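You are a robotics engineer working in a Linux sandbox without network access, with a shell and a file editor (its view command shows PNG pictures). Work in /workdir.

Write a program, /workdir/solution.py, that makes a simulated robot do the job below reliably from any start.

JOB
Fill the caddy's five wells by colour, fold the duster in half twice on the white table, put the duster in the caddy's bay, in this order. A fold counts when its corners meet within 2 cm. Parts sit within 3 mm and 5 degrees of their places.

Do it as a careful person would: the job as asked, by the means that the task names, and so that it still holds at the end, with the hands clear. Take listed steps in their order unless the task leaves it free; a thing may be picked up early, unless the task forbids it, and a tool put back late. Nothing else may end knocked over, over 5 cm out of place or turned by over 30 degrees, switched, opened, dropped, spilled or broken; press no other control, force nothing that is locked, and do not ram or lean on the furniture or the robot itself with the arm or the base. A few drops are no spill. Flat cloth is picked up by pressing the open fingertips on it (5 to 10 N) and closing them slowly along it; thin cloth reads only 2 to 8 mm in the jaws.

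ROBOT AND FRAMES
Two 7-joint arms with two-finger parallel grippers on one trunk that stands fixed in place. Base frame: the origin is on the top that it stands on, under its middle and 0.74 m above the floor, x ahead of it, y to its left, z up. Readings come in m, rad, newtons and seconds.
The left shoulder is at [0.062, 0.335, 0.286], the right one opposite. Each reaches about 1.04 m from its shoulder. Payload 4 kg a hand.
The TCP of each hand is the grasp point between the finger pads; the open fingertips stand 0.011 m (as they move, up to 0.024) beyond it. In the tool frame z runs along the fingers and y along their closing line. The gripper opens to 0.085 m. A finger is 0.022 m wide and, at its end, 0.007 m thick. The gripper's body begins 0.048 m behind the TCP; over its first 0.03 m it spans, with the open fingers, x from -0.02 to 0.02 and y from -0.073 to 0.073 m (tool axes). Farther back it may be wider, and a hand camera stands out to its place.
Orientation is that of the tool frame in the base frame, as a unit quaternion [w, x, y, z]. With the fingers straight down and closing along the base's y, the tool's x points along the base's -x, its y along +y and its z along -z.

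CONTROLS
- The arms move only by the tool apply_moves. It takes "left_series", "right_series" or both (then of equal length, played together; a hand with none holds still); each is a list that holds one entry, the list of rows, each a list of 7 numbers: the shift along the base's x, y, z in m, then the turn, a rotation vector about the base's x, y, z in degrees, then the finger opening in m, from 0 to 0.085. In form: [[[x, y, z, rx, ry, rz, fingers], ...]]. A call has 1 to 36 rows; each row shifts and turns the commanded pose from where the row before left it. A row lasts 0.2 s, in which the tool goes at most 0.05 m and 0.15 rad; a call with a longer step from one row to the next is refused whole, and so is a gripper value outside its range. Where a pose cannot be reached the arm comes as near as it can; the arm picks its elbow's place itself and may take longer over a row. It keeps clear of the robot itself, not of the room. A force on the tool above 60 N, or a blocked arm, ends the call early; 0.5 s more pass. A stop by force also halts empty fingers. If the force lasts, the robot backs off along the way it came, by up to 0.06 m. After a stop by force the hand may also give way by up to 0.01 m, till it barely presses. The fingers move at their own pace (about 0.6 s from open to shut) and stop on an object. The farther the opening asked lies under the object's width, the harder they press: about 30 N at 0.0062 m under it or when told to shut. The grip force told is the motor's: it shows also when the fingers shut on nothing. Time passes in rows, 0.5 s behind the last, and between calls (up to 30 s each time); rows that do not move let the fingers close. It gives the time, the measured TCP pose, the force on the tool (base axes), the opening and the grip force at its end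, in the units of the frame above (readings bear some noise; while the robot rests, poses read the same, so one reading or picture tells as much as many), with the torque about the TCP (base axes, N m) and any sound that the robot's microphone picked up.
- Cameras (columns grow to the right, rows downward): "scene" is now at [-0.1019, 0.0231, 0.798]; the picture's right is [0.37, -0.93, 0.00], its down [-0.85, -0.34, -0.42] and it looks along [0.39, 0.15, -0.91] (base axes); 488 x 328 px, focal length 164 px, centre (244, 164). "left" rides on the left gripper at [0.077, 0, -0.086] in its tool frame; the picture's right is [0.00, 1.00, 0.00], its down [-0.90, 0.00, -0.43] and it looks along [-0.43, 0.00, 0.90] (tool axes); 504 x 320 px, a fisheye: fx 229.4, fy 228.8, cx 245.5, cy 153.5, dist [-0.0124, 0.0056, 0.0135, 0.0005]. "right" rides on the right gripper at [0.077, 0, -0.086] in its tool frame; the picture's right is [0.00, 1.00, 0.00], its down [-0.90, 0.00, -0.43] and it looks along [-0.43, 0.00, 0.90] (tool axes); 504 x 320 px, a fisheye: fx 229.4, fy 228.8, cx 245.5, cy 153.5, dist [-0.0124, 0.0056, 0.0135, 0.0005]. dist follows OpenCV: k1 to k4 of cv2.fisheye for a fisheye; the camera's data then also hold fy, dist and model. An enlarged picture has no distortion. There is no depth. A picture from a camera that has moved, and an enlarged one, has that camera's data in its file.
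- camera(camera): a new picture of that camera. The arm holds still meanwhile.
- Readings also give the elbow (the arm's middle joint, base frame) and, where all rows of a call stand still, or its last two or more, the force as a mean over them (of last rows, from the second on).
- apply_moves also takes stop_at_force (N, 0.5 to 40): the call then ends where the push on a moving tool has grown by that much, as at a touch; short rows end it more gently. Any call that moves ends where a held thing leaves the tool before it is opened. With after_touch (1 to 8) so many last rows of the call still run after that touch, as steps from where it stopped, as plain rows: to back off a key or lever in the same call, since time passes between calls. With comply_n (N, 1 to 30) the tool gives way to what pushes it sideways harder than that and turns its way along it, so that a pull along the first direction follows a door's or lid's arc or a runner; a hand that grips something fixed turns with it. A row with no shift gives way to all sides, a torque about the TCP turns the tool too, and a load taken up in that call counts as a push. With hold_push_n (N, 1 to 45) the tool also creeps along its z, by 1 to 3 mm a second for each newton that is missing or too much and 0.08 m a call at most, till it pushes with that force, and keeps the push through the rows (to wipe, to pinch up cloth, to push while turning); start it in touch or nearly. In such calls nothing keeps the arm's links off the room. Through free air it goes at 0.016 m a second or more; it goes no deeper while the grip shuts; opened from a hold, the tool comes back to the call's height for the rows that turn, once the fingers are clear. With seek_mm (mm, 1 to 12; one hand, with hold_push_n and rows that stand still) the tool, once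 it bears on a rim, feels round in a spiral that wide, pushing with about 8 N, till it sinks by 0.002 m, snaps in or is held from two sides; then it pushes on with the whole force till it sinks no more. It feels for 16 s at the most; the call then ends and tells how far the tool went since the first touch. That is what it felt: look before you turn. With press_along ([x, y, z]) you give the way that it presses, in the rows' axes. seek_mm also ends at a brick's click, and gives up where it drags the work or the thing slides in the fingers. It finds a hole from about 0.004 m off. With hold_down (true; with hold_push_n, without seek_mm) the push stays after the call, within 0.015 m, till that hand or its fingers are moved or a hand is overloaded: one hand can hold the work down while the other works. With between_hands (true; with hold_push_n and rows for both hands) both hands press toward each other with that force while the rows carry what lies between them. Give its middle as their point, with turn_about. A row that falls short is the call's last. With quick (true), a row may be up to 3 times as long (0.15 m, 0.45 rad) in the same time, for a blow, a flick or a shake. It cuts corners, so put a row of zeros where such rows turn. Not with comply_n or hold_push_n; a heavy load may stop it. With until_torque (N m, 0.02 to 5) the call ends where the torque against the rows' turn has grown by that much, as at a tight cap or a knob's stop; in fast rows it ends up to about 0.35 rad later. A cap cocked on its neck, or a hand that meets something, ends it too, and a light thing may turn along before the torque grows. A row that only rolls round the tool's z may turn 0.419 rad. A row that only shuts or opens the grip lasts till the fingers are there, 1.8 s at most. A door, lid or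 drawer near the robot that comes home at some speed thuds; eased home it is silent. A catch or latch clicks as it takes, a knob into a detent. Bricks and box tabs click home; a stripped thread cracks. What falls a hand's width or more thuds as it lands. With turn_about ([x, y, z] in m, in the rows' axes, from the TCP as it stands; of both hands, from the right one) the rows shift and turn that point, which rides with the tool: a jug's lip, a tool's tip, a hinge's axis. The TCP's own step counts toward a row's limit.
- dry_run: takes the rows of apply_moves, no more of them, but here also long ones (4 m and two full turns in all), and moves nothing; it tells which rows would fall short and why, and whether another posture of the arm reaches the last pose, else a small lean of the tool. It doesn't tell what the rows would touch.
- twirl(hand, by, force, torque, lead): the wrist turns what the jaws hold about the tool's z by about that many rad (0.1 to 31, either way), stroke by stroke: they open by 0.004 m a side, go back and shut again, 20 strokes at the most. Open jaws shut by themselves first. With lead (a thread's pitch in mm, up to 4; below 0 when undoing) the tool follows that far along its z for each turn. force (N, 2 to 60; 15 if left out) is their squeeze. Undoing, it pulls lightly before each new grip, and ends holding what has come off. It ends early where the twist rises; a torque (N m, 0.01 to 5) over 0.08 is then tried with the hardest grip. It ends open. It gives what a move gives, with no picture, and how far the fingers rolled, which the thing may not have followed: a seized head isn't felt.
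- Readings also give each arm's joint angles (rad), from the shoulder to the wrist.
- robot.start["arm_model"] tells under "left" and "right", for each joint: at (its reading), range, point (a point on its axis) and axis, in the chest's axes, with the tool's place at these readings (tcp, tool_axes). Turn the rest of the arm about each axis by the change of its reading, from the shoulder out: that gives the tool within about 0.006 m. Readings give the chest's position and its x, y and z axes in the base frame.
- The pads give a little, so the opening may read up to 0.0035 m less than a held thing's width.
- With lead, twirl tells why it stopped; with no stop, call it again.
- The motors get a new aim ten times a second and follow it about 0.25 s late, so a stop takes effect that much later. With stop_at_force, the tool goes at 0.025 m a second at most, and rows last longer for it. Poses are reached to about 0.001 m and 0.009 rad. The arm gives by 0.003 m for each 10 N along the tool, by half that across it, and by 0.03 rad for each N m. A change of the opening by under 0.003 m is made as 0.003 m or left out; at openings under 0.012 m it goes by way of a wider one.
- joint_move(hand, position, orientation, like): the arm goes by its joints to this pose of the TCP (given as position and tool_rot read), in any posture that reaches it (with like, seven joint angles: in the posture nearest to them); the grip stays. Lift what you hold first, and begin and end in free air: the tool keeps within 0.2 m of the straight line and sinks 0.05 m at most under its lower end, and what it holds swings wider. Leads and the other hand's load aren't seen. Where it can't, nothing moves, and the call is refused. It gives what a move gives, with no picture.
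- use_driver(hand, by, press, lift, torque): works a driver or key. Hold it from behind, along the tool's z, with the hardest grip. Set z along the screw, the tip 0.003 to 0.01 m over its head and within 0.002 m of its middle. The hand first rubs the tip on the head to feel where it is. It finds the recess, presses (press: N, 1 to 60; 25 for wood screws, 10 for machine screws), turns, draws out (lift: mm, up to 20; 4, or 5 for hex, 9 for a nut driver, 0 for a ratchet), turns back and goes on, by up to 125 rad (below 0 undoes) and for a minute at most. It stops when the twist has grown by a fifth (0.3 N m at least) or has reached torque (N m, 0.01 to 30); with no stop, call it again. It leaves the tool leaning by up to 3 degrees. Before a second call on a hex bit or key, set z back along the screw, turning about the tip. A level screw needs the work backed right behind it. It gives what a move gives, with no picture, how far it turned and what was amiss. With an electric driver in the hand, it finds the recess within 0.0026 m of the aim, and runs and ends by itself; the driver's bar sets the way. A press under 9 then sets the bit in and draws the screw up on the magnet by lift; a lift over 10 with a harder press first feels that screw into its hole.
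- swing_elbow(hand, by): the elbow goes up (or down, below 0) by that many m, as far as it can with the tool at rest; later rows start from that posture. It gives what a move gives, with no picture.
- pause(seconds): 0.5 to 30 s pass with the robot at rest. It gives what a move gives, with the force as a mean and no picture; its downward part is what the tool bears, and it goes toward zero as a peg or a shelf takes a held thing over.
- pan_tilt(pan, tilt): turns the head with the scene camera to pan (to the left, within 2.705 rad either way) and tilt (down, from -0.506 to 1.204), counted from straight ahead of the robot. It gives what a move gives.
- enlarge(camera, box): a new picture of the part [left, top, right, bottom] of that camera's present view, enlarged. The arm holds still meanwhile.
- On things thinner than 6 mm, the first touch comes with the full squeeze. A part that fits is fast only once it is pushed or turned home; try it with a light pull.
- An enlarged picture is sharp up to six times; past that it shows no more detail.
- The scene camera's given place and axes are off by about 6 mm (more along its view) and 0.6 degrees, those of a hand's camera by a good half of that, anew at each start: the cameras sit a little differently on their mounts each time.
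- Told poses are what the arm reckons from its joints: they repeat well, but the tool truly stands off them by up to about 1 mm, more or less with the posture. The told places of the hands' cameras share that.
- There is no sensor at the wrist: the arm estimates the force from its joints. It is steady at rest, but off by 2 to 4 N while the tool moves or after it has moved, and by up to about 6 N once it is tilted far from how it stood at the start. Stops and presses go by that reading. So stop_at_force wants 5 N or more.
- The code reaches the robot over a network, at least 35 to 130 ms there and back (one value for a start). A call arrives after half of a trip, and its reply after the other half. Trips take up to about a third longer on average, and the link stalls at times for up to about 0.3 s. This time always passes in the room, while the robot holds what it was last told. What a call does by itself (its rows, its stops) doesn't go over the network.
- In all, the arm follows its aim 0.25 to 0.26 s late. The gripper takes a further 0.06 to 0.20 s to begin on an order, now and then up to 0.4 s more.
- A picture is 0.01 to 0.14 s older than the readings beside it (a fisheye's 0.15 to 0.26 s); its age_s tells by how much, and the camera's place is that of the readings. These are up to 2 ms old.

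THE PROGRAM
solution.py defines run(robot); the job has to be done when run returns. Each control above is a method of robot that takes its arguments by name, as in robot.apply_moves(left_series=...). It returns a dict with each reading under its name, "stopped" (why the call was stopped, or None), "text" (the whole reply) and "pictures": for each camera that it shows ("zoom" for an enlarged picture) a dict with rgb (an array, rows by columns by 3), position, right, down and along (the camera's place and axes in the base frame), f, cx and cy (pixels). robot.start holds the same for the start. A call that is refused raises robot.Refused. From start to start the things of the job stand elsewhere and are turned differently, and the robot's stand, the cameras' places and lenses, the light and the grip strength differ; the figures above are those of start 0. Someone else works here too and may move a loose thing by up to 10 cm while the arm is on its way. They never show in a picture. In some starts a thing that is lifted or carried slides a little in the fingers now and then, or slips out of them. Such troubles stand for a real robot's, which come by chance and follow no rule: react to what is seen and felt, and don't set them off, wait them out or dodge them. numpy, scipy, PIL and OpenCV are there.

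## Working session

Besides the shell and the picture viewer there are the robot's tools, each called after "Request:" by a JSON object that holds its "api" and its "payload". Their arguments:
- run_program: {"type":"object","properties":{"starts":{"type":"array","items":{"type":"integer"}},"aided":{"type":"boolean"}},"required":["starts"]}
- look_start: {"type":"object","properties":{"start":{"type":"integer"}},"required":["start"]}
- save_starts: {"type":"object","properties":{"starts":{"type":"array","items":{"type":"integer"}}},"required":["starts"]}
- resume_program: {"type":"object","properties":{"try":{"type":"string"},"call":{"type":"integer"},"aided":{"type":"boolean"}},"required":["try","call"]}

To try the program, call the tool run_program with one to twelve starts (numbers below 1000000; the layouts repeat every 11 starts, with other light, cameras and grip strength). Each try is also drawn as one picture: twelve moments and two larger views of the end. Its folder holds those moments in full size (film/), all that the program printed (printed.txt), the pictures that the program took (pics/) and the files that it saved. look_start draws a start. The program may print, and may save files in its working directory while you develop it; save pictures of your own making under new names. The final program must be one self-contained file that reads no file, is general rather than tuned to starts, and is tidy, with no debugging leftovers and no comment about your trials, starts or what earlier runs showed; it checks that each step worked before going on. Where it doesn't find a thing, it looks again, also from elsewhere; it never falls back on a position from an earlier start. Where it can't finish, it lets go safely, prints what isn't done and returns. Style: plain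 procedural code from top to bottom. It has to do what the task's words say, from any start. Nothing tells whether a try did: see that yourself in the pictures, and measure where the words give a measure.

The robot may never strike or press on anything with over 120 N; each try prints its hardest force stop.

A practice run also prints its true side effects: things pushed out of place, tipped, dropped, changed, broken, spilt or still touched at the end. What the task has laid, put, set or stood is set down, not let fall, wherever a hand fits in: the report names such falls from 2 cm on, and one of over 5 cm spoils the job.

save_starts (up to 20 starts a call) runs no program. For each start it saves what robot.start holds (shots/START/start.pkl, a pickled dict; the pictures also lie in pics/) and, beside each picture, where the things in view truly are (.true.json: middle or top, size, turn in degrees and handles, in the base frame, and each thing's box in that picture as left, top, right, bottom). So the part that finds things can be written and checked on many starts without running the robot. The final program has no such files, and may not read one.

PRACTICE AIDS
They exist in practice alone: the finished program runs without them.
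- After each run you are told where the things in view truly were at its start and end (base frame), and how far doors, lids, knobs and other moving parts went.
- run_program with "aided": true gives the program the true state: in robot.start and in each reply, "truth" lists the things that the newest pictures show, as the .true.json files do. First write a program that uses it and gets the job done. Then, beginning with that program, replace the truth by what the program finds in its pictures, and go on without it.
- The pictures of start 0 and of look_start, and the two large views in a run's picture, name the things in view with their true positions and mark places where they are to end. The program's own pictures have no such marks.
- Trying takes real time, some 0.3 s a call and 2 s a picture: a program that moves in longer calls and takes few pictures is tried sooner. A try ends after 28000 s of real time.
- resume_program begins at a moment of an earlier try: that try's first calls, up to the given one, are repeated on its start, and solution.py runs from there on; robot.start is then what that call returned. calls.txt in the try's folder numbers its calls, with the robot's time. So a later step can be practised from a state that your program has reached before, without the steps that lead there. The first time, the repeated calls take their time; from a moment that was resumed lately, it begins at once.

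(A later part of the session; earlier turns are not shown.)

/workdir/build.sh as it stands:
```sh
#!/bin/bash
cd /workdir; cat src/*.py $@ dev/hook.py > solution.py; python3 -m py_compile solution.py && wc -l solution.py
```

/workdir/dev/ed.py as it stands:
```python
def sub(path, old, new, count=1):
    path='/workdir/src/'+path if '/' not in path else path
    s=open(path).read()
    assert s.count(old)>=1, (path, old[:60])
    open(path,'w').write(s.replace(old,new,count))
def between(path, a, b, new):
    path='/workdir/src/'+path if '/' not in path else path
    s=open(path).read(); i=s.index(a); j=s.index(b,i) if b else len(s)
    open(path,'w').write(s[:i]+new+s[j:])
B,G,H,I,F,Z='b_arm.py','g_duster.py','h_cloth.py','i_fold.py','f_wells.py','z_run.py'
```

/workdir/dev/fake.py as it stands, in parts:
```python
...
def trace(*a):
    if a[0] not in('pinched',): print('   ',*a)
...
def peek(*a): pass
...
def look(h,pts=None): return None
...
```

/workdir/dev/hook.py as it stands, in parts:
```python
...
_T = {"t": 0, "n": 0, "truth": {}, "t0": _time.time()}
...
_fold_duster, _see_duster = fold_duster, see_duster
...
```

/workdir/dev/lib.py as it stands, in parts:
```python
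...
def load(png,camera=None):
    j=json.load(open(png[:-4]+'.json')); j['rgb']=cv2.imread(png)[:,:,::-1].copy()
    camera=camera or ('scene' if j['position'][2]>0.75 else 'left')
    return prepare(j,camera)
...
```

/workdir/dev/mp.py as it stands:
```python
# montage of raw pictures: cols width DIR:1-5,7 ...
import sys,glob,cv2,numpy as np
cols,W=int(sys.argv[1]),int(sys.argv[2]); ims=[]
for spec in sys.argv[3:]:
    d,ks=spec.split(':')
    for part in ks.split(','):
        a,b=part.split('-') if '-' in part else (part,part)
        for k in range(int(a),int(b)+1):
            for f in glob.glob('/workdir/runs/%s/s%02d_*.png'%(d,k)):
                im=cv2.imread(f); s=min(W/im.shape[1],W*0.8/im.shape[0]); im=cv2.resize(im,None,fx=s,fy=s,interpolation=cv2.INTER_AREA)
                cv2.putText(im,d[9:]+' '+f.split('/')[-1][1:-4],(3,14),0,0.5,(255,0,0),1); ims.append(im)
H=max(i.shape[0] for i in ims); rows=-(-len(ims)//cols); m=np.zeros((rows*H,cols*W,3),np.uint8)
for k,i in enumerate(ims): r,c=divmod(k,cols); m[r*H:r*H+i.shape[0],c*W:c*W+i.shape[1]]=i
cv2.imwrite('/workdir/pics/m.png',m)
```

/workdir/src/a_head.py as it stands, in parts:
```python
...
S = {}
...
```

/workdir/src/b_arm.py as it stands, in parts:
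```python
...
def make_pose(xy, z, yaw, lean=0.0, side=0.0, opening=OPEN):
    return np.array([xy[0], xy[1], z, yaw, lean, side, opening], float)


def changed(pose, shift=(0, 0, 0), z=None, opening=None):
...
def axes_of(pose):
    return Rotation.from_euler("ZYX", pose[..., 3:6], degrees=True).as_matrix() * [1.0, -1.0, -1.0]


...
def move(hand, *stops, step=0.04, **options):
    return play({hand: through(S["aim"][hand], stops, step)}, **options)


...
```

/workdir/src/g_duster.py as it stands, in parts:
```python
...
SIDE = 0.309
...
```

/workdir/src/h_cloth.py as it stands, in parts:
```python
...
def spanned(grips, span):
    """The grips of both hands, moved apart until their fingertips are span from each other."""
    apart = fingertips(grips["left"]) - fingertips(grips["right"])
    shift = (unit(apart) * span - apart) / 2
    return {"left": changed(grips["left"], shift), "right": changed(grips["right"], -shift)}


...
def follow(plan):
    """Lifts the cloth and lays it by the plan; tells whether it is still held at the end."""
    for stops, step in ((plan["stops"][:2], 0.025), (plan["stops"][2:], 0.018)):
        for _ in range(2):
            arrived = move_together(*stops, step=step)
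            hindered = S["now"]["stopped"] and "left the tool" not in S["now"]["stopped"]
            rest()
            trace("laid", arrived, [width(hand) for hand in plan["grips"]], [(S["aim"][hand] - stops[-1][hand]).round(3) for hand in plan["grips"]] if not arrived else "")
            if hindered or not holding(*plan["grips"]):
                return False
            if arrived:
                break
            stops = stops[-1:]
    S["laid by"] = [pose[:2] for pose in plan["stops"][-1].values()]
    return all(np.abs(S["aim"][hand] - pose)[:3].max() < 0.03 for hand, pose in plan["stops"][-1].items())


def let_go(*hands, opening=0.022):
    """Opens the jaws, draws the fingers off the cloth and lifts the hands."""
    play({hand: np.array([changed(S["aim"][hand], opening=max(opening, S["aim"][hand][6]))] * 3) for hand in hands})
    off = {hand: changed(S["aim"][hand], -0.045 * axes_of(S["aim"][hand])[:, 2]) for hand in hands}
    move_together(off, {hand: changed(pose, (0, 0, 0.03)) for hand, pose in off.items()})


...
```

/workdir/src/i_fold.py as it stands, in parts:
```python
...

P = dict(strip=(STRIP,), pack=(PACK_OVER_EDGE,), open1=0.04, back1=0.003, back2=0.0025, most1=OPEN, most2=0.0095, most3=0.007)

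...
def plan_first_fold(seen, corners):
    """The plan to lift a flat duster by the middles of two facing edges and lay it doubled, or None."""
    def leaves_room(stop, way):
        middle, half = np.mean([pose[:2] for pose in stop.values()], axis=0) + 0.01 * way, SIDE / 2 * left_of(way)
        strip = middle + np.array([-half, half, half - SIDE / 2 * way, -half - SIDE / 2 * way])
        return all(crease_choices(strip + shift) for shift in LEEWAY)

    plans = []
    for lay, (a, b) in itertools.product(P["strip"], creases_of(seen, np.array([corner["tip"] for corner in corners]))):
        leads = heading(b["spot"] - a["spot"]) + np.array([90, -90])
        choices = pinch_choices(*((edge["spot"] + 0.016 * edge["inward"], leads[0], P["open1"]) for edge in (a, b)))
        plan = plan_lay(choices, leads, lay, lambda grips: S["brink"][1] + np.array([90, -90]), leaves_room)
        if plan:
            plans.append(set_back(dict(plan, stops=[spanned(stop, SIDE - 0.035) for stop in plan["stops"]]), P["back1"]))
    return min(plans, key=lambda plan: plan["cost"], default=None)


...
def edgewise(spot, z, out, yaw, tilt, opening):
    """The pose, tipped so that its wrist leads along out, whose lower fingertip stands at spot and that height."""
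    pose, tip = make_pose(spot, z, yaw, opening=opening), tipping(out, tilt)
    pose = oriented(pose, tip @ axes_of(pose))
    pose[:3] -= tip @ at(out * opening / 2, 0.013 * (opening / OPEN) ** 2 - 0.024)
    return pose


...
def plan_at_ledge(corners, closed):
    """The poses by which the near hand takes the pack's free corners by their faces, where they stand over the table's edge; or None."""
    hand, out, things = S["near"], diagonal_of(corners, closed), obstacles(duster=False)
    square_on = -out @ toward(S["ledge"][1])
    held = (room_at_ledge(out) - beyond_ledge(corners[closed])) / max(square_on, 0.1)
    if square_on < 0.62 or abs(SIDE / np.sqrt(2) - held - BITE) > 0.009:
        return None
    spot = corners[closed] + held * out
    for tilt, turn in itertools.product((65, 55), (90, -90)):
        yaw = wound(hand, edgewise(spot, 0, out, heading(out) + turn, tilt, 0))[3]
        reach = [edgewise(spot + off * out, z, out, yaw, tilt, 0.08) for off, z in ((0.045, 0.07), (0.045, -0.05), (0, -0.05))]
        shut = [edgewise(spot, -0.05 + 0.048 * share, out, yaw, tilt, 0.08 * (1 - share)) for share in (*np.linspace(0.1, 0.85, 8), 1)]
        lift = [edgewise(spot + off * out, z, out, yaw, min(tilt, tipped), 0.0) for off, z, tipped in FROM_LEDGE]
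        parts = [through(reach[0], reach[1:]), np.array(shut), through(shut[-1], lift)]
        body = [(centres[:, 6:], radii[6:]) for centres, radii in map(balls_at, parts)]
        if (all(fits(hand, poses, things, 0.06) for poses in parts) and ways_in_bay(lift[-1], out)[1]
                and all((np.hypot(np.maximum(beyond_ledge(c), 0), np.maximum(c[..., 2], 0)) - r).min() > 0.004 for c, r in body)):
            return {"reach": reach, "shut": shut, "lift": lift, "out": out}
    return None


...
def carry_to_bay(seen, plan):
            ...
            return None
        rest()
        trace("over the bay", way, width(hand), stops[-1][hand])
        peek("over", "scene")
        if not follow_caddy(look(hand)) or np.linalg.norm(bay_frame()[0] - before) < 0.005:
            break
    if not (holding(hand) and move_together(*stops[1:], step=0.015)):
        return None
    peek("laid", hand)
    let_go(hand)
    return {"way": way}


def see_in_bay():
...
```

```bash
cd /workdir; python3 dev/mp.py 3 480 077_start26:2-8; cp pics/m.png pics/m1.png; python3 - <<'E'
import cv2
im=cv2.imread('/workdir/runs/077_start26/film.png'); print(im.shape)
E
```

```text
(1000, 1280, 3)
```

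View /workdir/pics/m1.png

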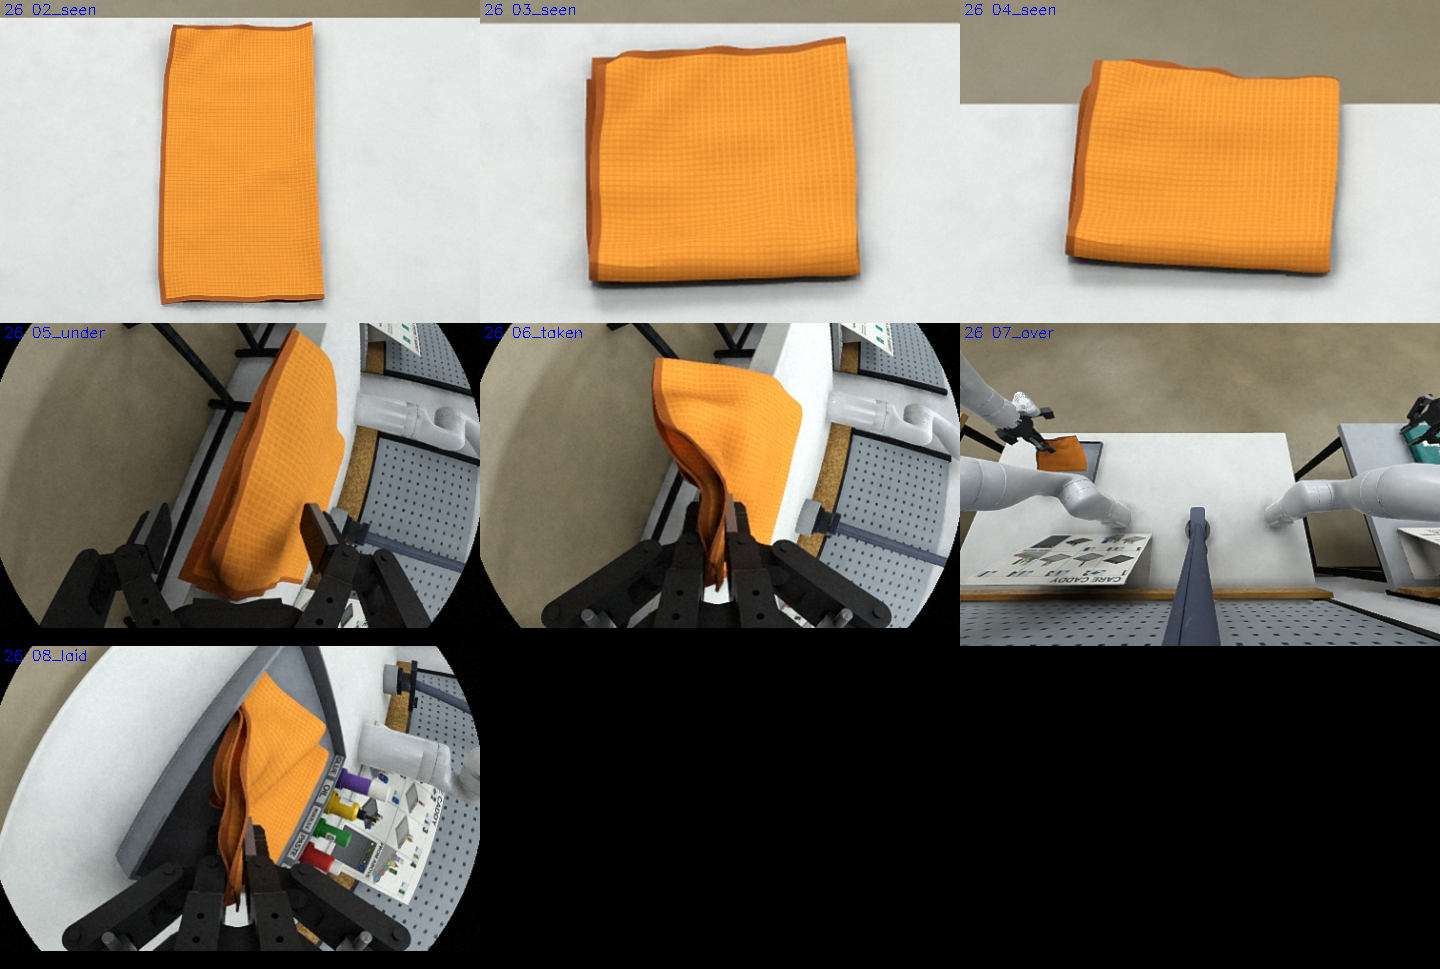

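View /workdir/runs/077_start26/film.png

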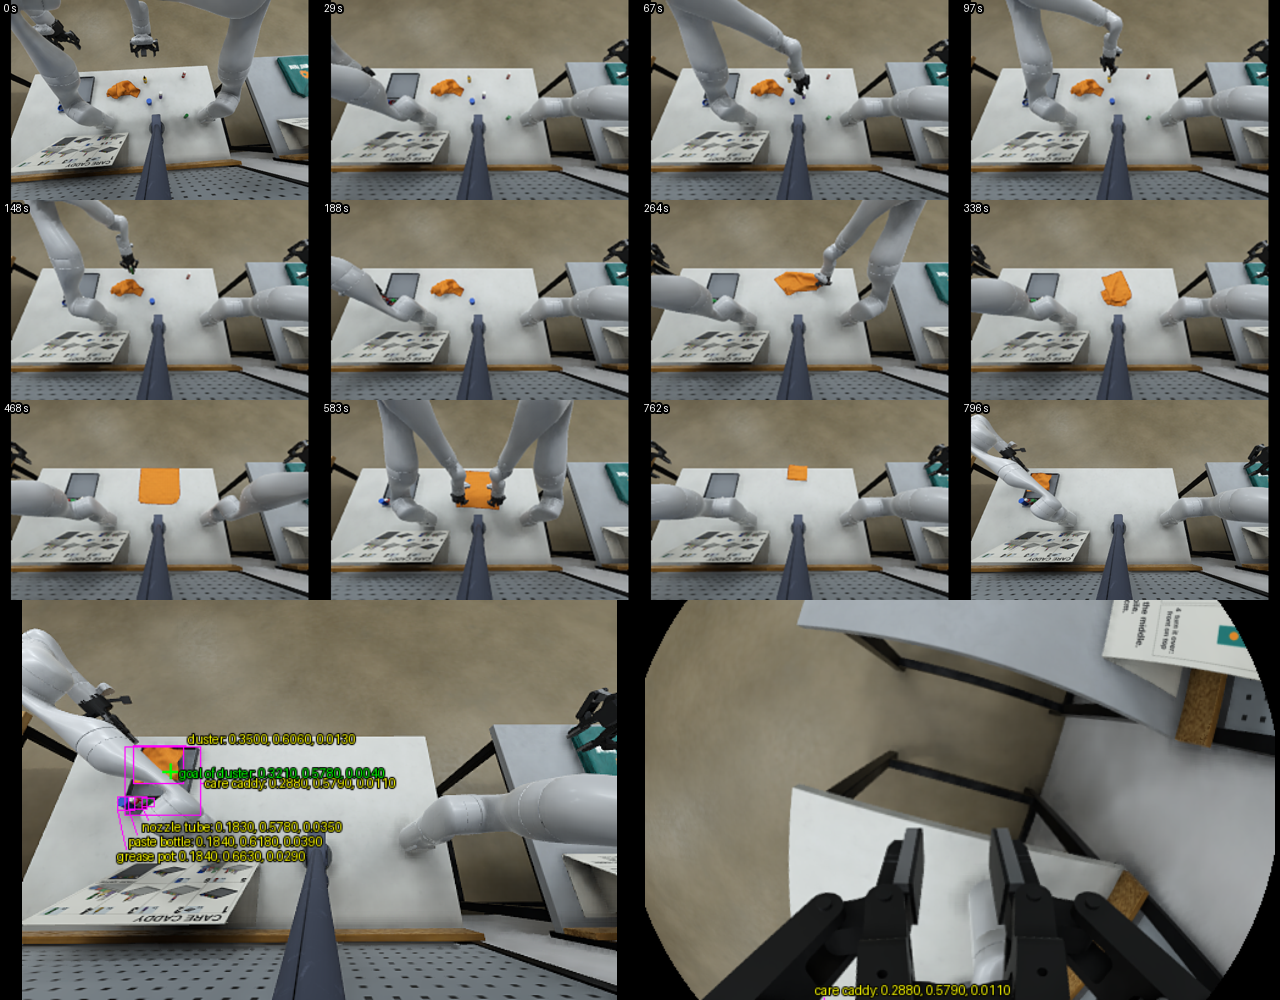

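```bash
cd /workdir; tail -1 runs/077_start26/truth.jsonl | python3 -c "
import json,sys
for t in json.loads(sys.stdin.read())['truth']:
    if t['name']=='duster': print(t)"
cat > /tmp/e3.py <<'E'
exec(open('/workdir/dev/ed.py').read())
sub(I,'''for off, z in ((0.045, 0.07), (0.045, -0.05), (0, -0.05))]
        shut = [edgewise(spot, -0.05 + 0.048 * share, out, yaw, tilt, 0.08 * (1 - share)) for share in (*np.linspace(0.1, 0.85, 8), 1)]''',
'''for off, z in ((0.045, 0.07), (0.045, -0.035), (0, -0.035), (0, 0.002))]
        shut = [edgewise(spot, 0.002, out, yaw, tilt, opening) for opening in (*np.linspace(0.07, 0.014, 7), 0)]''')
sub(I,'''    peek("laid", hand)
    let_go(hand)
''','''    peek("laid", hand)
    last = changed(S["aim"][hand], opening=0.022)
    off = changed(last, -0.04 * axes_of(last)[:, 2])
    move(hand, last, last, last, off, make_pose(off, 0.13, off[3], opening=0.022), step=0.015)
''')
sub(I,'spanned(stop, SIDE - 0.035) for stop','spanned(stop, np.linalg.norm(b["spot"] - a["spot"]) - 0.032 + P["taut"]) for stop')
sub(I,'open1=0.04,','open1=0.04, taut=0.002,')
sub(H,'''            if hindered or not''','''            glance("laid")
            if hindered or not''')
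E
python3 /tmp/e3.py
cat >> dev/hook.py <<'E'
def glance(tag):
    if not _T.get("glances"): return
    look("scene")
    trace("GL", tag, (np.array(_T["truth"]["duster"]["own_corners"]) * 1000).round().astype(int).tolist())
E
echo "def glance(*a): pass" >> dev/fake.py
cat > dev/c6.py <<'E'
def experiment():
    import json
    Q = json.load(open("/workdir/dev/P.json")); trace(Q)
    S["brink"] = S["ledge"] = (np.array([0.49, 0.0]), 180)
    _T["glances"] = True
    exec(Q.get("code", ""), globals())
    _T["cloth"] = _T["t"]; globals()["_CAP"] = Q.get("cap", 260)
    _fold_duster()
E
echo '{"cap": 190}' > dev/P.json; ./build.sh dev/resume.py dev/c6.py
```

```text
{'name': 'duster', 'centre': [0.35, 0.606, 0.018], 'corners': [[0.422, 0.532, 0.005], [0.411, 0.668, 0.063], [0.274, 0.678, 0.021], [0.29, 0.522, 0.006]], 'top_z': 0.065, 'own_corners': [[0.411, 0.668, 0.063], [0.404, 0.648, 0.051], [0.394, 0.662, 0.053], [0.401, 0.656, 0.057]], 'lies_open': 0.22}
2787 solution.py
```

Request:
{"api": "resume_program", "payload": {"try": "074_start26", "call": 387, "aided": true}}

```text
start 26: the program ran to its end; ended at 827 s after 106 calls; force stops 0; side effects: none; picture: runs/078_start26/film.png
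truly, at the start (base frame, m): glue stick middle [0.225, -0.04, 0.046], turned -166.0 degrees; oil bottle middle [0.364, 0.069, 0.044], turned -101.0 degrees; nozzle tube middle [0.066, -0.2, 0.031], turned 100.0 degrees; paste bottle middle [0.392, -0.232, 0.035], turned -137.0 degrees; grease pot middle [0.186, 0.043, 0.025], turned 23.0 degrees; duster middle [0.295, 0.25, 0.021], its own corners [[0.33, 0.265, 0.001], [0.254, 0.355, 0.001], [0.351, 0.279, 0.001], [0.233, 0.133, 0.001]], 24% lying open; white table top [0.14, 0.25, 0.0], turned -90.0 degrees; caddy's bay top [0.323, 0.575, 0.004], turned -90.0 degrees; care caddy middle [0.29, 0.575, 0.011], turned 90.0 degrees
truly, at the end (base frame, m): glue stick middle [0.182, 0.492, 0.05], turned -130.0 degrees; oil bottle middle [0.183, 0.536, 0.048], turned 31.0 degrees; nozzle tube middle [0.183, 0.578, 0.035], turned 159.0 degrees; paste bottle middle [0.184, 0.618, 0.039], turned -49.0 degrees; grease pot middle [0.184, 0.663, 0.029], turned 172.0 degrees; duster middle [0.325, 0.069, 0.013], its own corners [[0.295, 0.152, 0.006], [0.316, -0.092, 0.001], [0.253, -0.031, 0.001], [0.3, 0.255, 0.001]], 43% lying open; white table top [0.14, 0.25, 0.0], turned -90.0 degrees; caddy's bay top [0.321, 0.578, 0.004], turned -91.0 degrees; care caddy middle [0.288, 0.579, 0.011], turned 89.0 degrees
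Not done: practice time is up
```

```bash
cd /workdir; cut -c1-220 runs/078_start26/log.txt | grep -v "unmoved\|round"
```

```text
[387 636s] restored /workdir/runs/074_start26/at387.pkl
[387 636s] {'cap': 190}
[392 641s] TRUE 1 seen [[444, -170, 1], [129, -148, 4], [149, 164, 1], [462, 143, 1]] 1.0 dist [313, 314, 314, 316, 442, 446]
[392 641s] lack 0.0026 [0.3091 0.3079 0.3064 0.307 ]
[392 641s] plan 0.0897 -86.3901 [ 0. -1.] [ 0.318 -0.1  ] {'right': array([86.3901, 10.    ,  0.    ]), 'left': array([86.3901,  0.    ,  0.    ])}
[392 641s] plan 0.0455 4.0003 [ 0. -1.] [ 0.318 -0.1  ] {'right': array([-4.0003,  0.    ,  0.    ]), 'left': array([-4.0003,  0.    ,  0.    ])}
[392 641s] fold 1
[400 664s] pinched [('right', 0.0256, 0.0024), ('left', 0.0258, 0.0051)] 7
[402 668s] laid True [0.0024, 0.0024] 
[403 668s] GL laid [[475, 99, 31], [162, 98, 29], [157, 112, 31], [463, 96, 35]]
[405 674s] laid True [0.0024, 0.0024] 
[406 674s] GL laid [[477, 36, 2], [161, 41, 1], [159, 43, 3], [458, 24, 3]]
[417 689s] TRUE 2 seen [[477, 36, 2], [161, 41, 1], [159, 43, 3], [458, 24, 3]] 0.51 dist [3, 22, 297, 300, 316, 318]
[417 689s] neat 1 [0.3105 0.1531 0.3103 0.1539] 0.5071
[417 689s] plan 0.2879 0.9269 [-1. -0.] [ 0.345 -0.   ] {'right': array([ 88.999, -16.   ,   0.   ]), 'left': array([88.999,  8.   ,  0.   ])}
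[417 689s] fold 2
[425 711s] pinched [('right', 0.0262, 0.0071), ('left', 0.0277, 0.0085)] 12
[427 716s] laid True [0.0037, 0.0044] 
[428 716s] GL laid [[540, 90, 41], [519, 70, 36], [515, 82, 49], [527, 78, 63]]
[430 721s] laid True [0.0037, 0.0044] 
[431 721s] GL laid [[456, 105, 4], [460, 78, 1], [448, 88, 1], [438, 86, 4]]
[443 738s] TRUE 3 seen [[457, 104, 5], [460, 78, 1], [448, 88, 1], [439, 86, 4]] 0.28 dist [10, 16, 19, 23, 25, 26]
[443 738s] neat 2 [0.1514 0.1733 0.1753 0.1496] 0.2701
[443 738s] plan 0.0171 34.355 [0. 1.] [0.318 0.175] {'left': array([-35.,   0.,   0.])}
[443 738s] sites [([0.433, 0.076], -125, None, True, 0)] None 0 (0,) 
[451 751s] pinched [('left', 0.0284, 0.0031)] 10
[453 757s] laid True [0.0027] 
[454 757s] GL laid [[329, -174, 390], [348, -188, 395], [291, -121, 192], [319, -188, 401]]
[456 765s] laid True [0.0027] 
[457 765s] GL laid [[331, 200, 1], [348, 181, 4], [245, 113, 1], [319, 181, 11]]
[468 782s] TRUE 4 seen [[298, 275, 1], [346, 220, 1], [243, 139, 1], [332, 311, 1]] 0.29 dist [50, 73, 92, 131, 147, 194]
[468 782s] plan 0.0108 1.3459 [0. 1.] [0.318 0.175] {'left': array([ 5.7505, 10.    ,  0.    ])}
[468 782s] sites [([0.345, 0.28], -84, 'e', True, 0)] None 0 (0,) 
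[476 795s] pinched [('left', 0.0275, 0.0031)] 10
[478 803s] laid True [0.0031] 
[479 803s] GL laid [[253, -233, 289], [380, -206, 84], [255, -210, 181], [315, -183, 391]]
[481 811s] laid True [0.0031] 
[482 811s] GL laid [[291, 140, 1], [327, -107, 1], [259, -45, 9], [312, 184, 7]]
[493 827s] TRUE 5 seen [[295, 152, 6], [316, -92, 1], [253, -31, 1], [300, 255, 1]] 0.43 dist [88, 103, 188, 245, 290, 347]
[493 827s] END wall 352.167 cpu 9.6286
```

```bash
cd /workdir; ls; wc -l src/*.py; cat build.sh; cat dev/P.json; ls runs | tail -20
```

```text
__pycache__
build.sh
dev
pics
runs
shots
solution.py
src
start0
    55 src/a_head.py
   415 src/b_arm.py
   161 src/c_see.py
   123 src/d_table.py
   299 src/e_find.py
   433 src/f_wells.py
   218 src/g_duster.py
   393 src/h_cloth.py
   504 src/i_fold.py
    46 src/z_run.py
  2647 total
#!/bin/bash
cd /workdir; cat src/*.py $@ dev/hook.py > solution.py; python3 -m py_compile solution.py && wc -l solution.py
{"cap": 190}
072_start20
072_start22
072_start23
073_start1
074_start25
074_start26
074_start27
074_start28
074_start29
074_start31
074_start33
074_start34
074_start36
074_start37
074_start38
074_start39
075_start25
076_start26
077_start26
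078_start26
```

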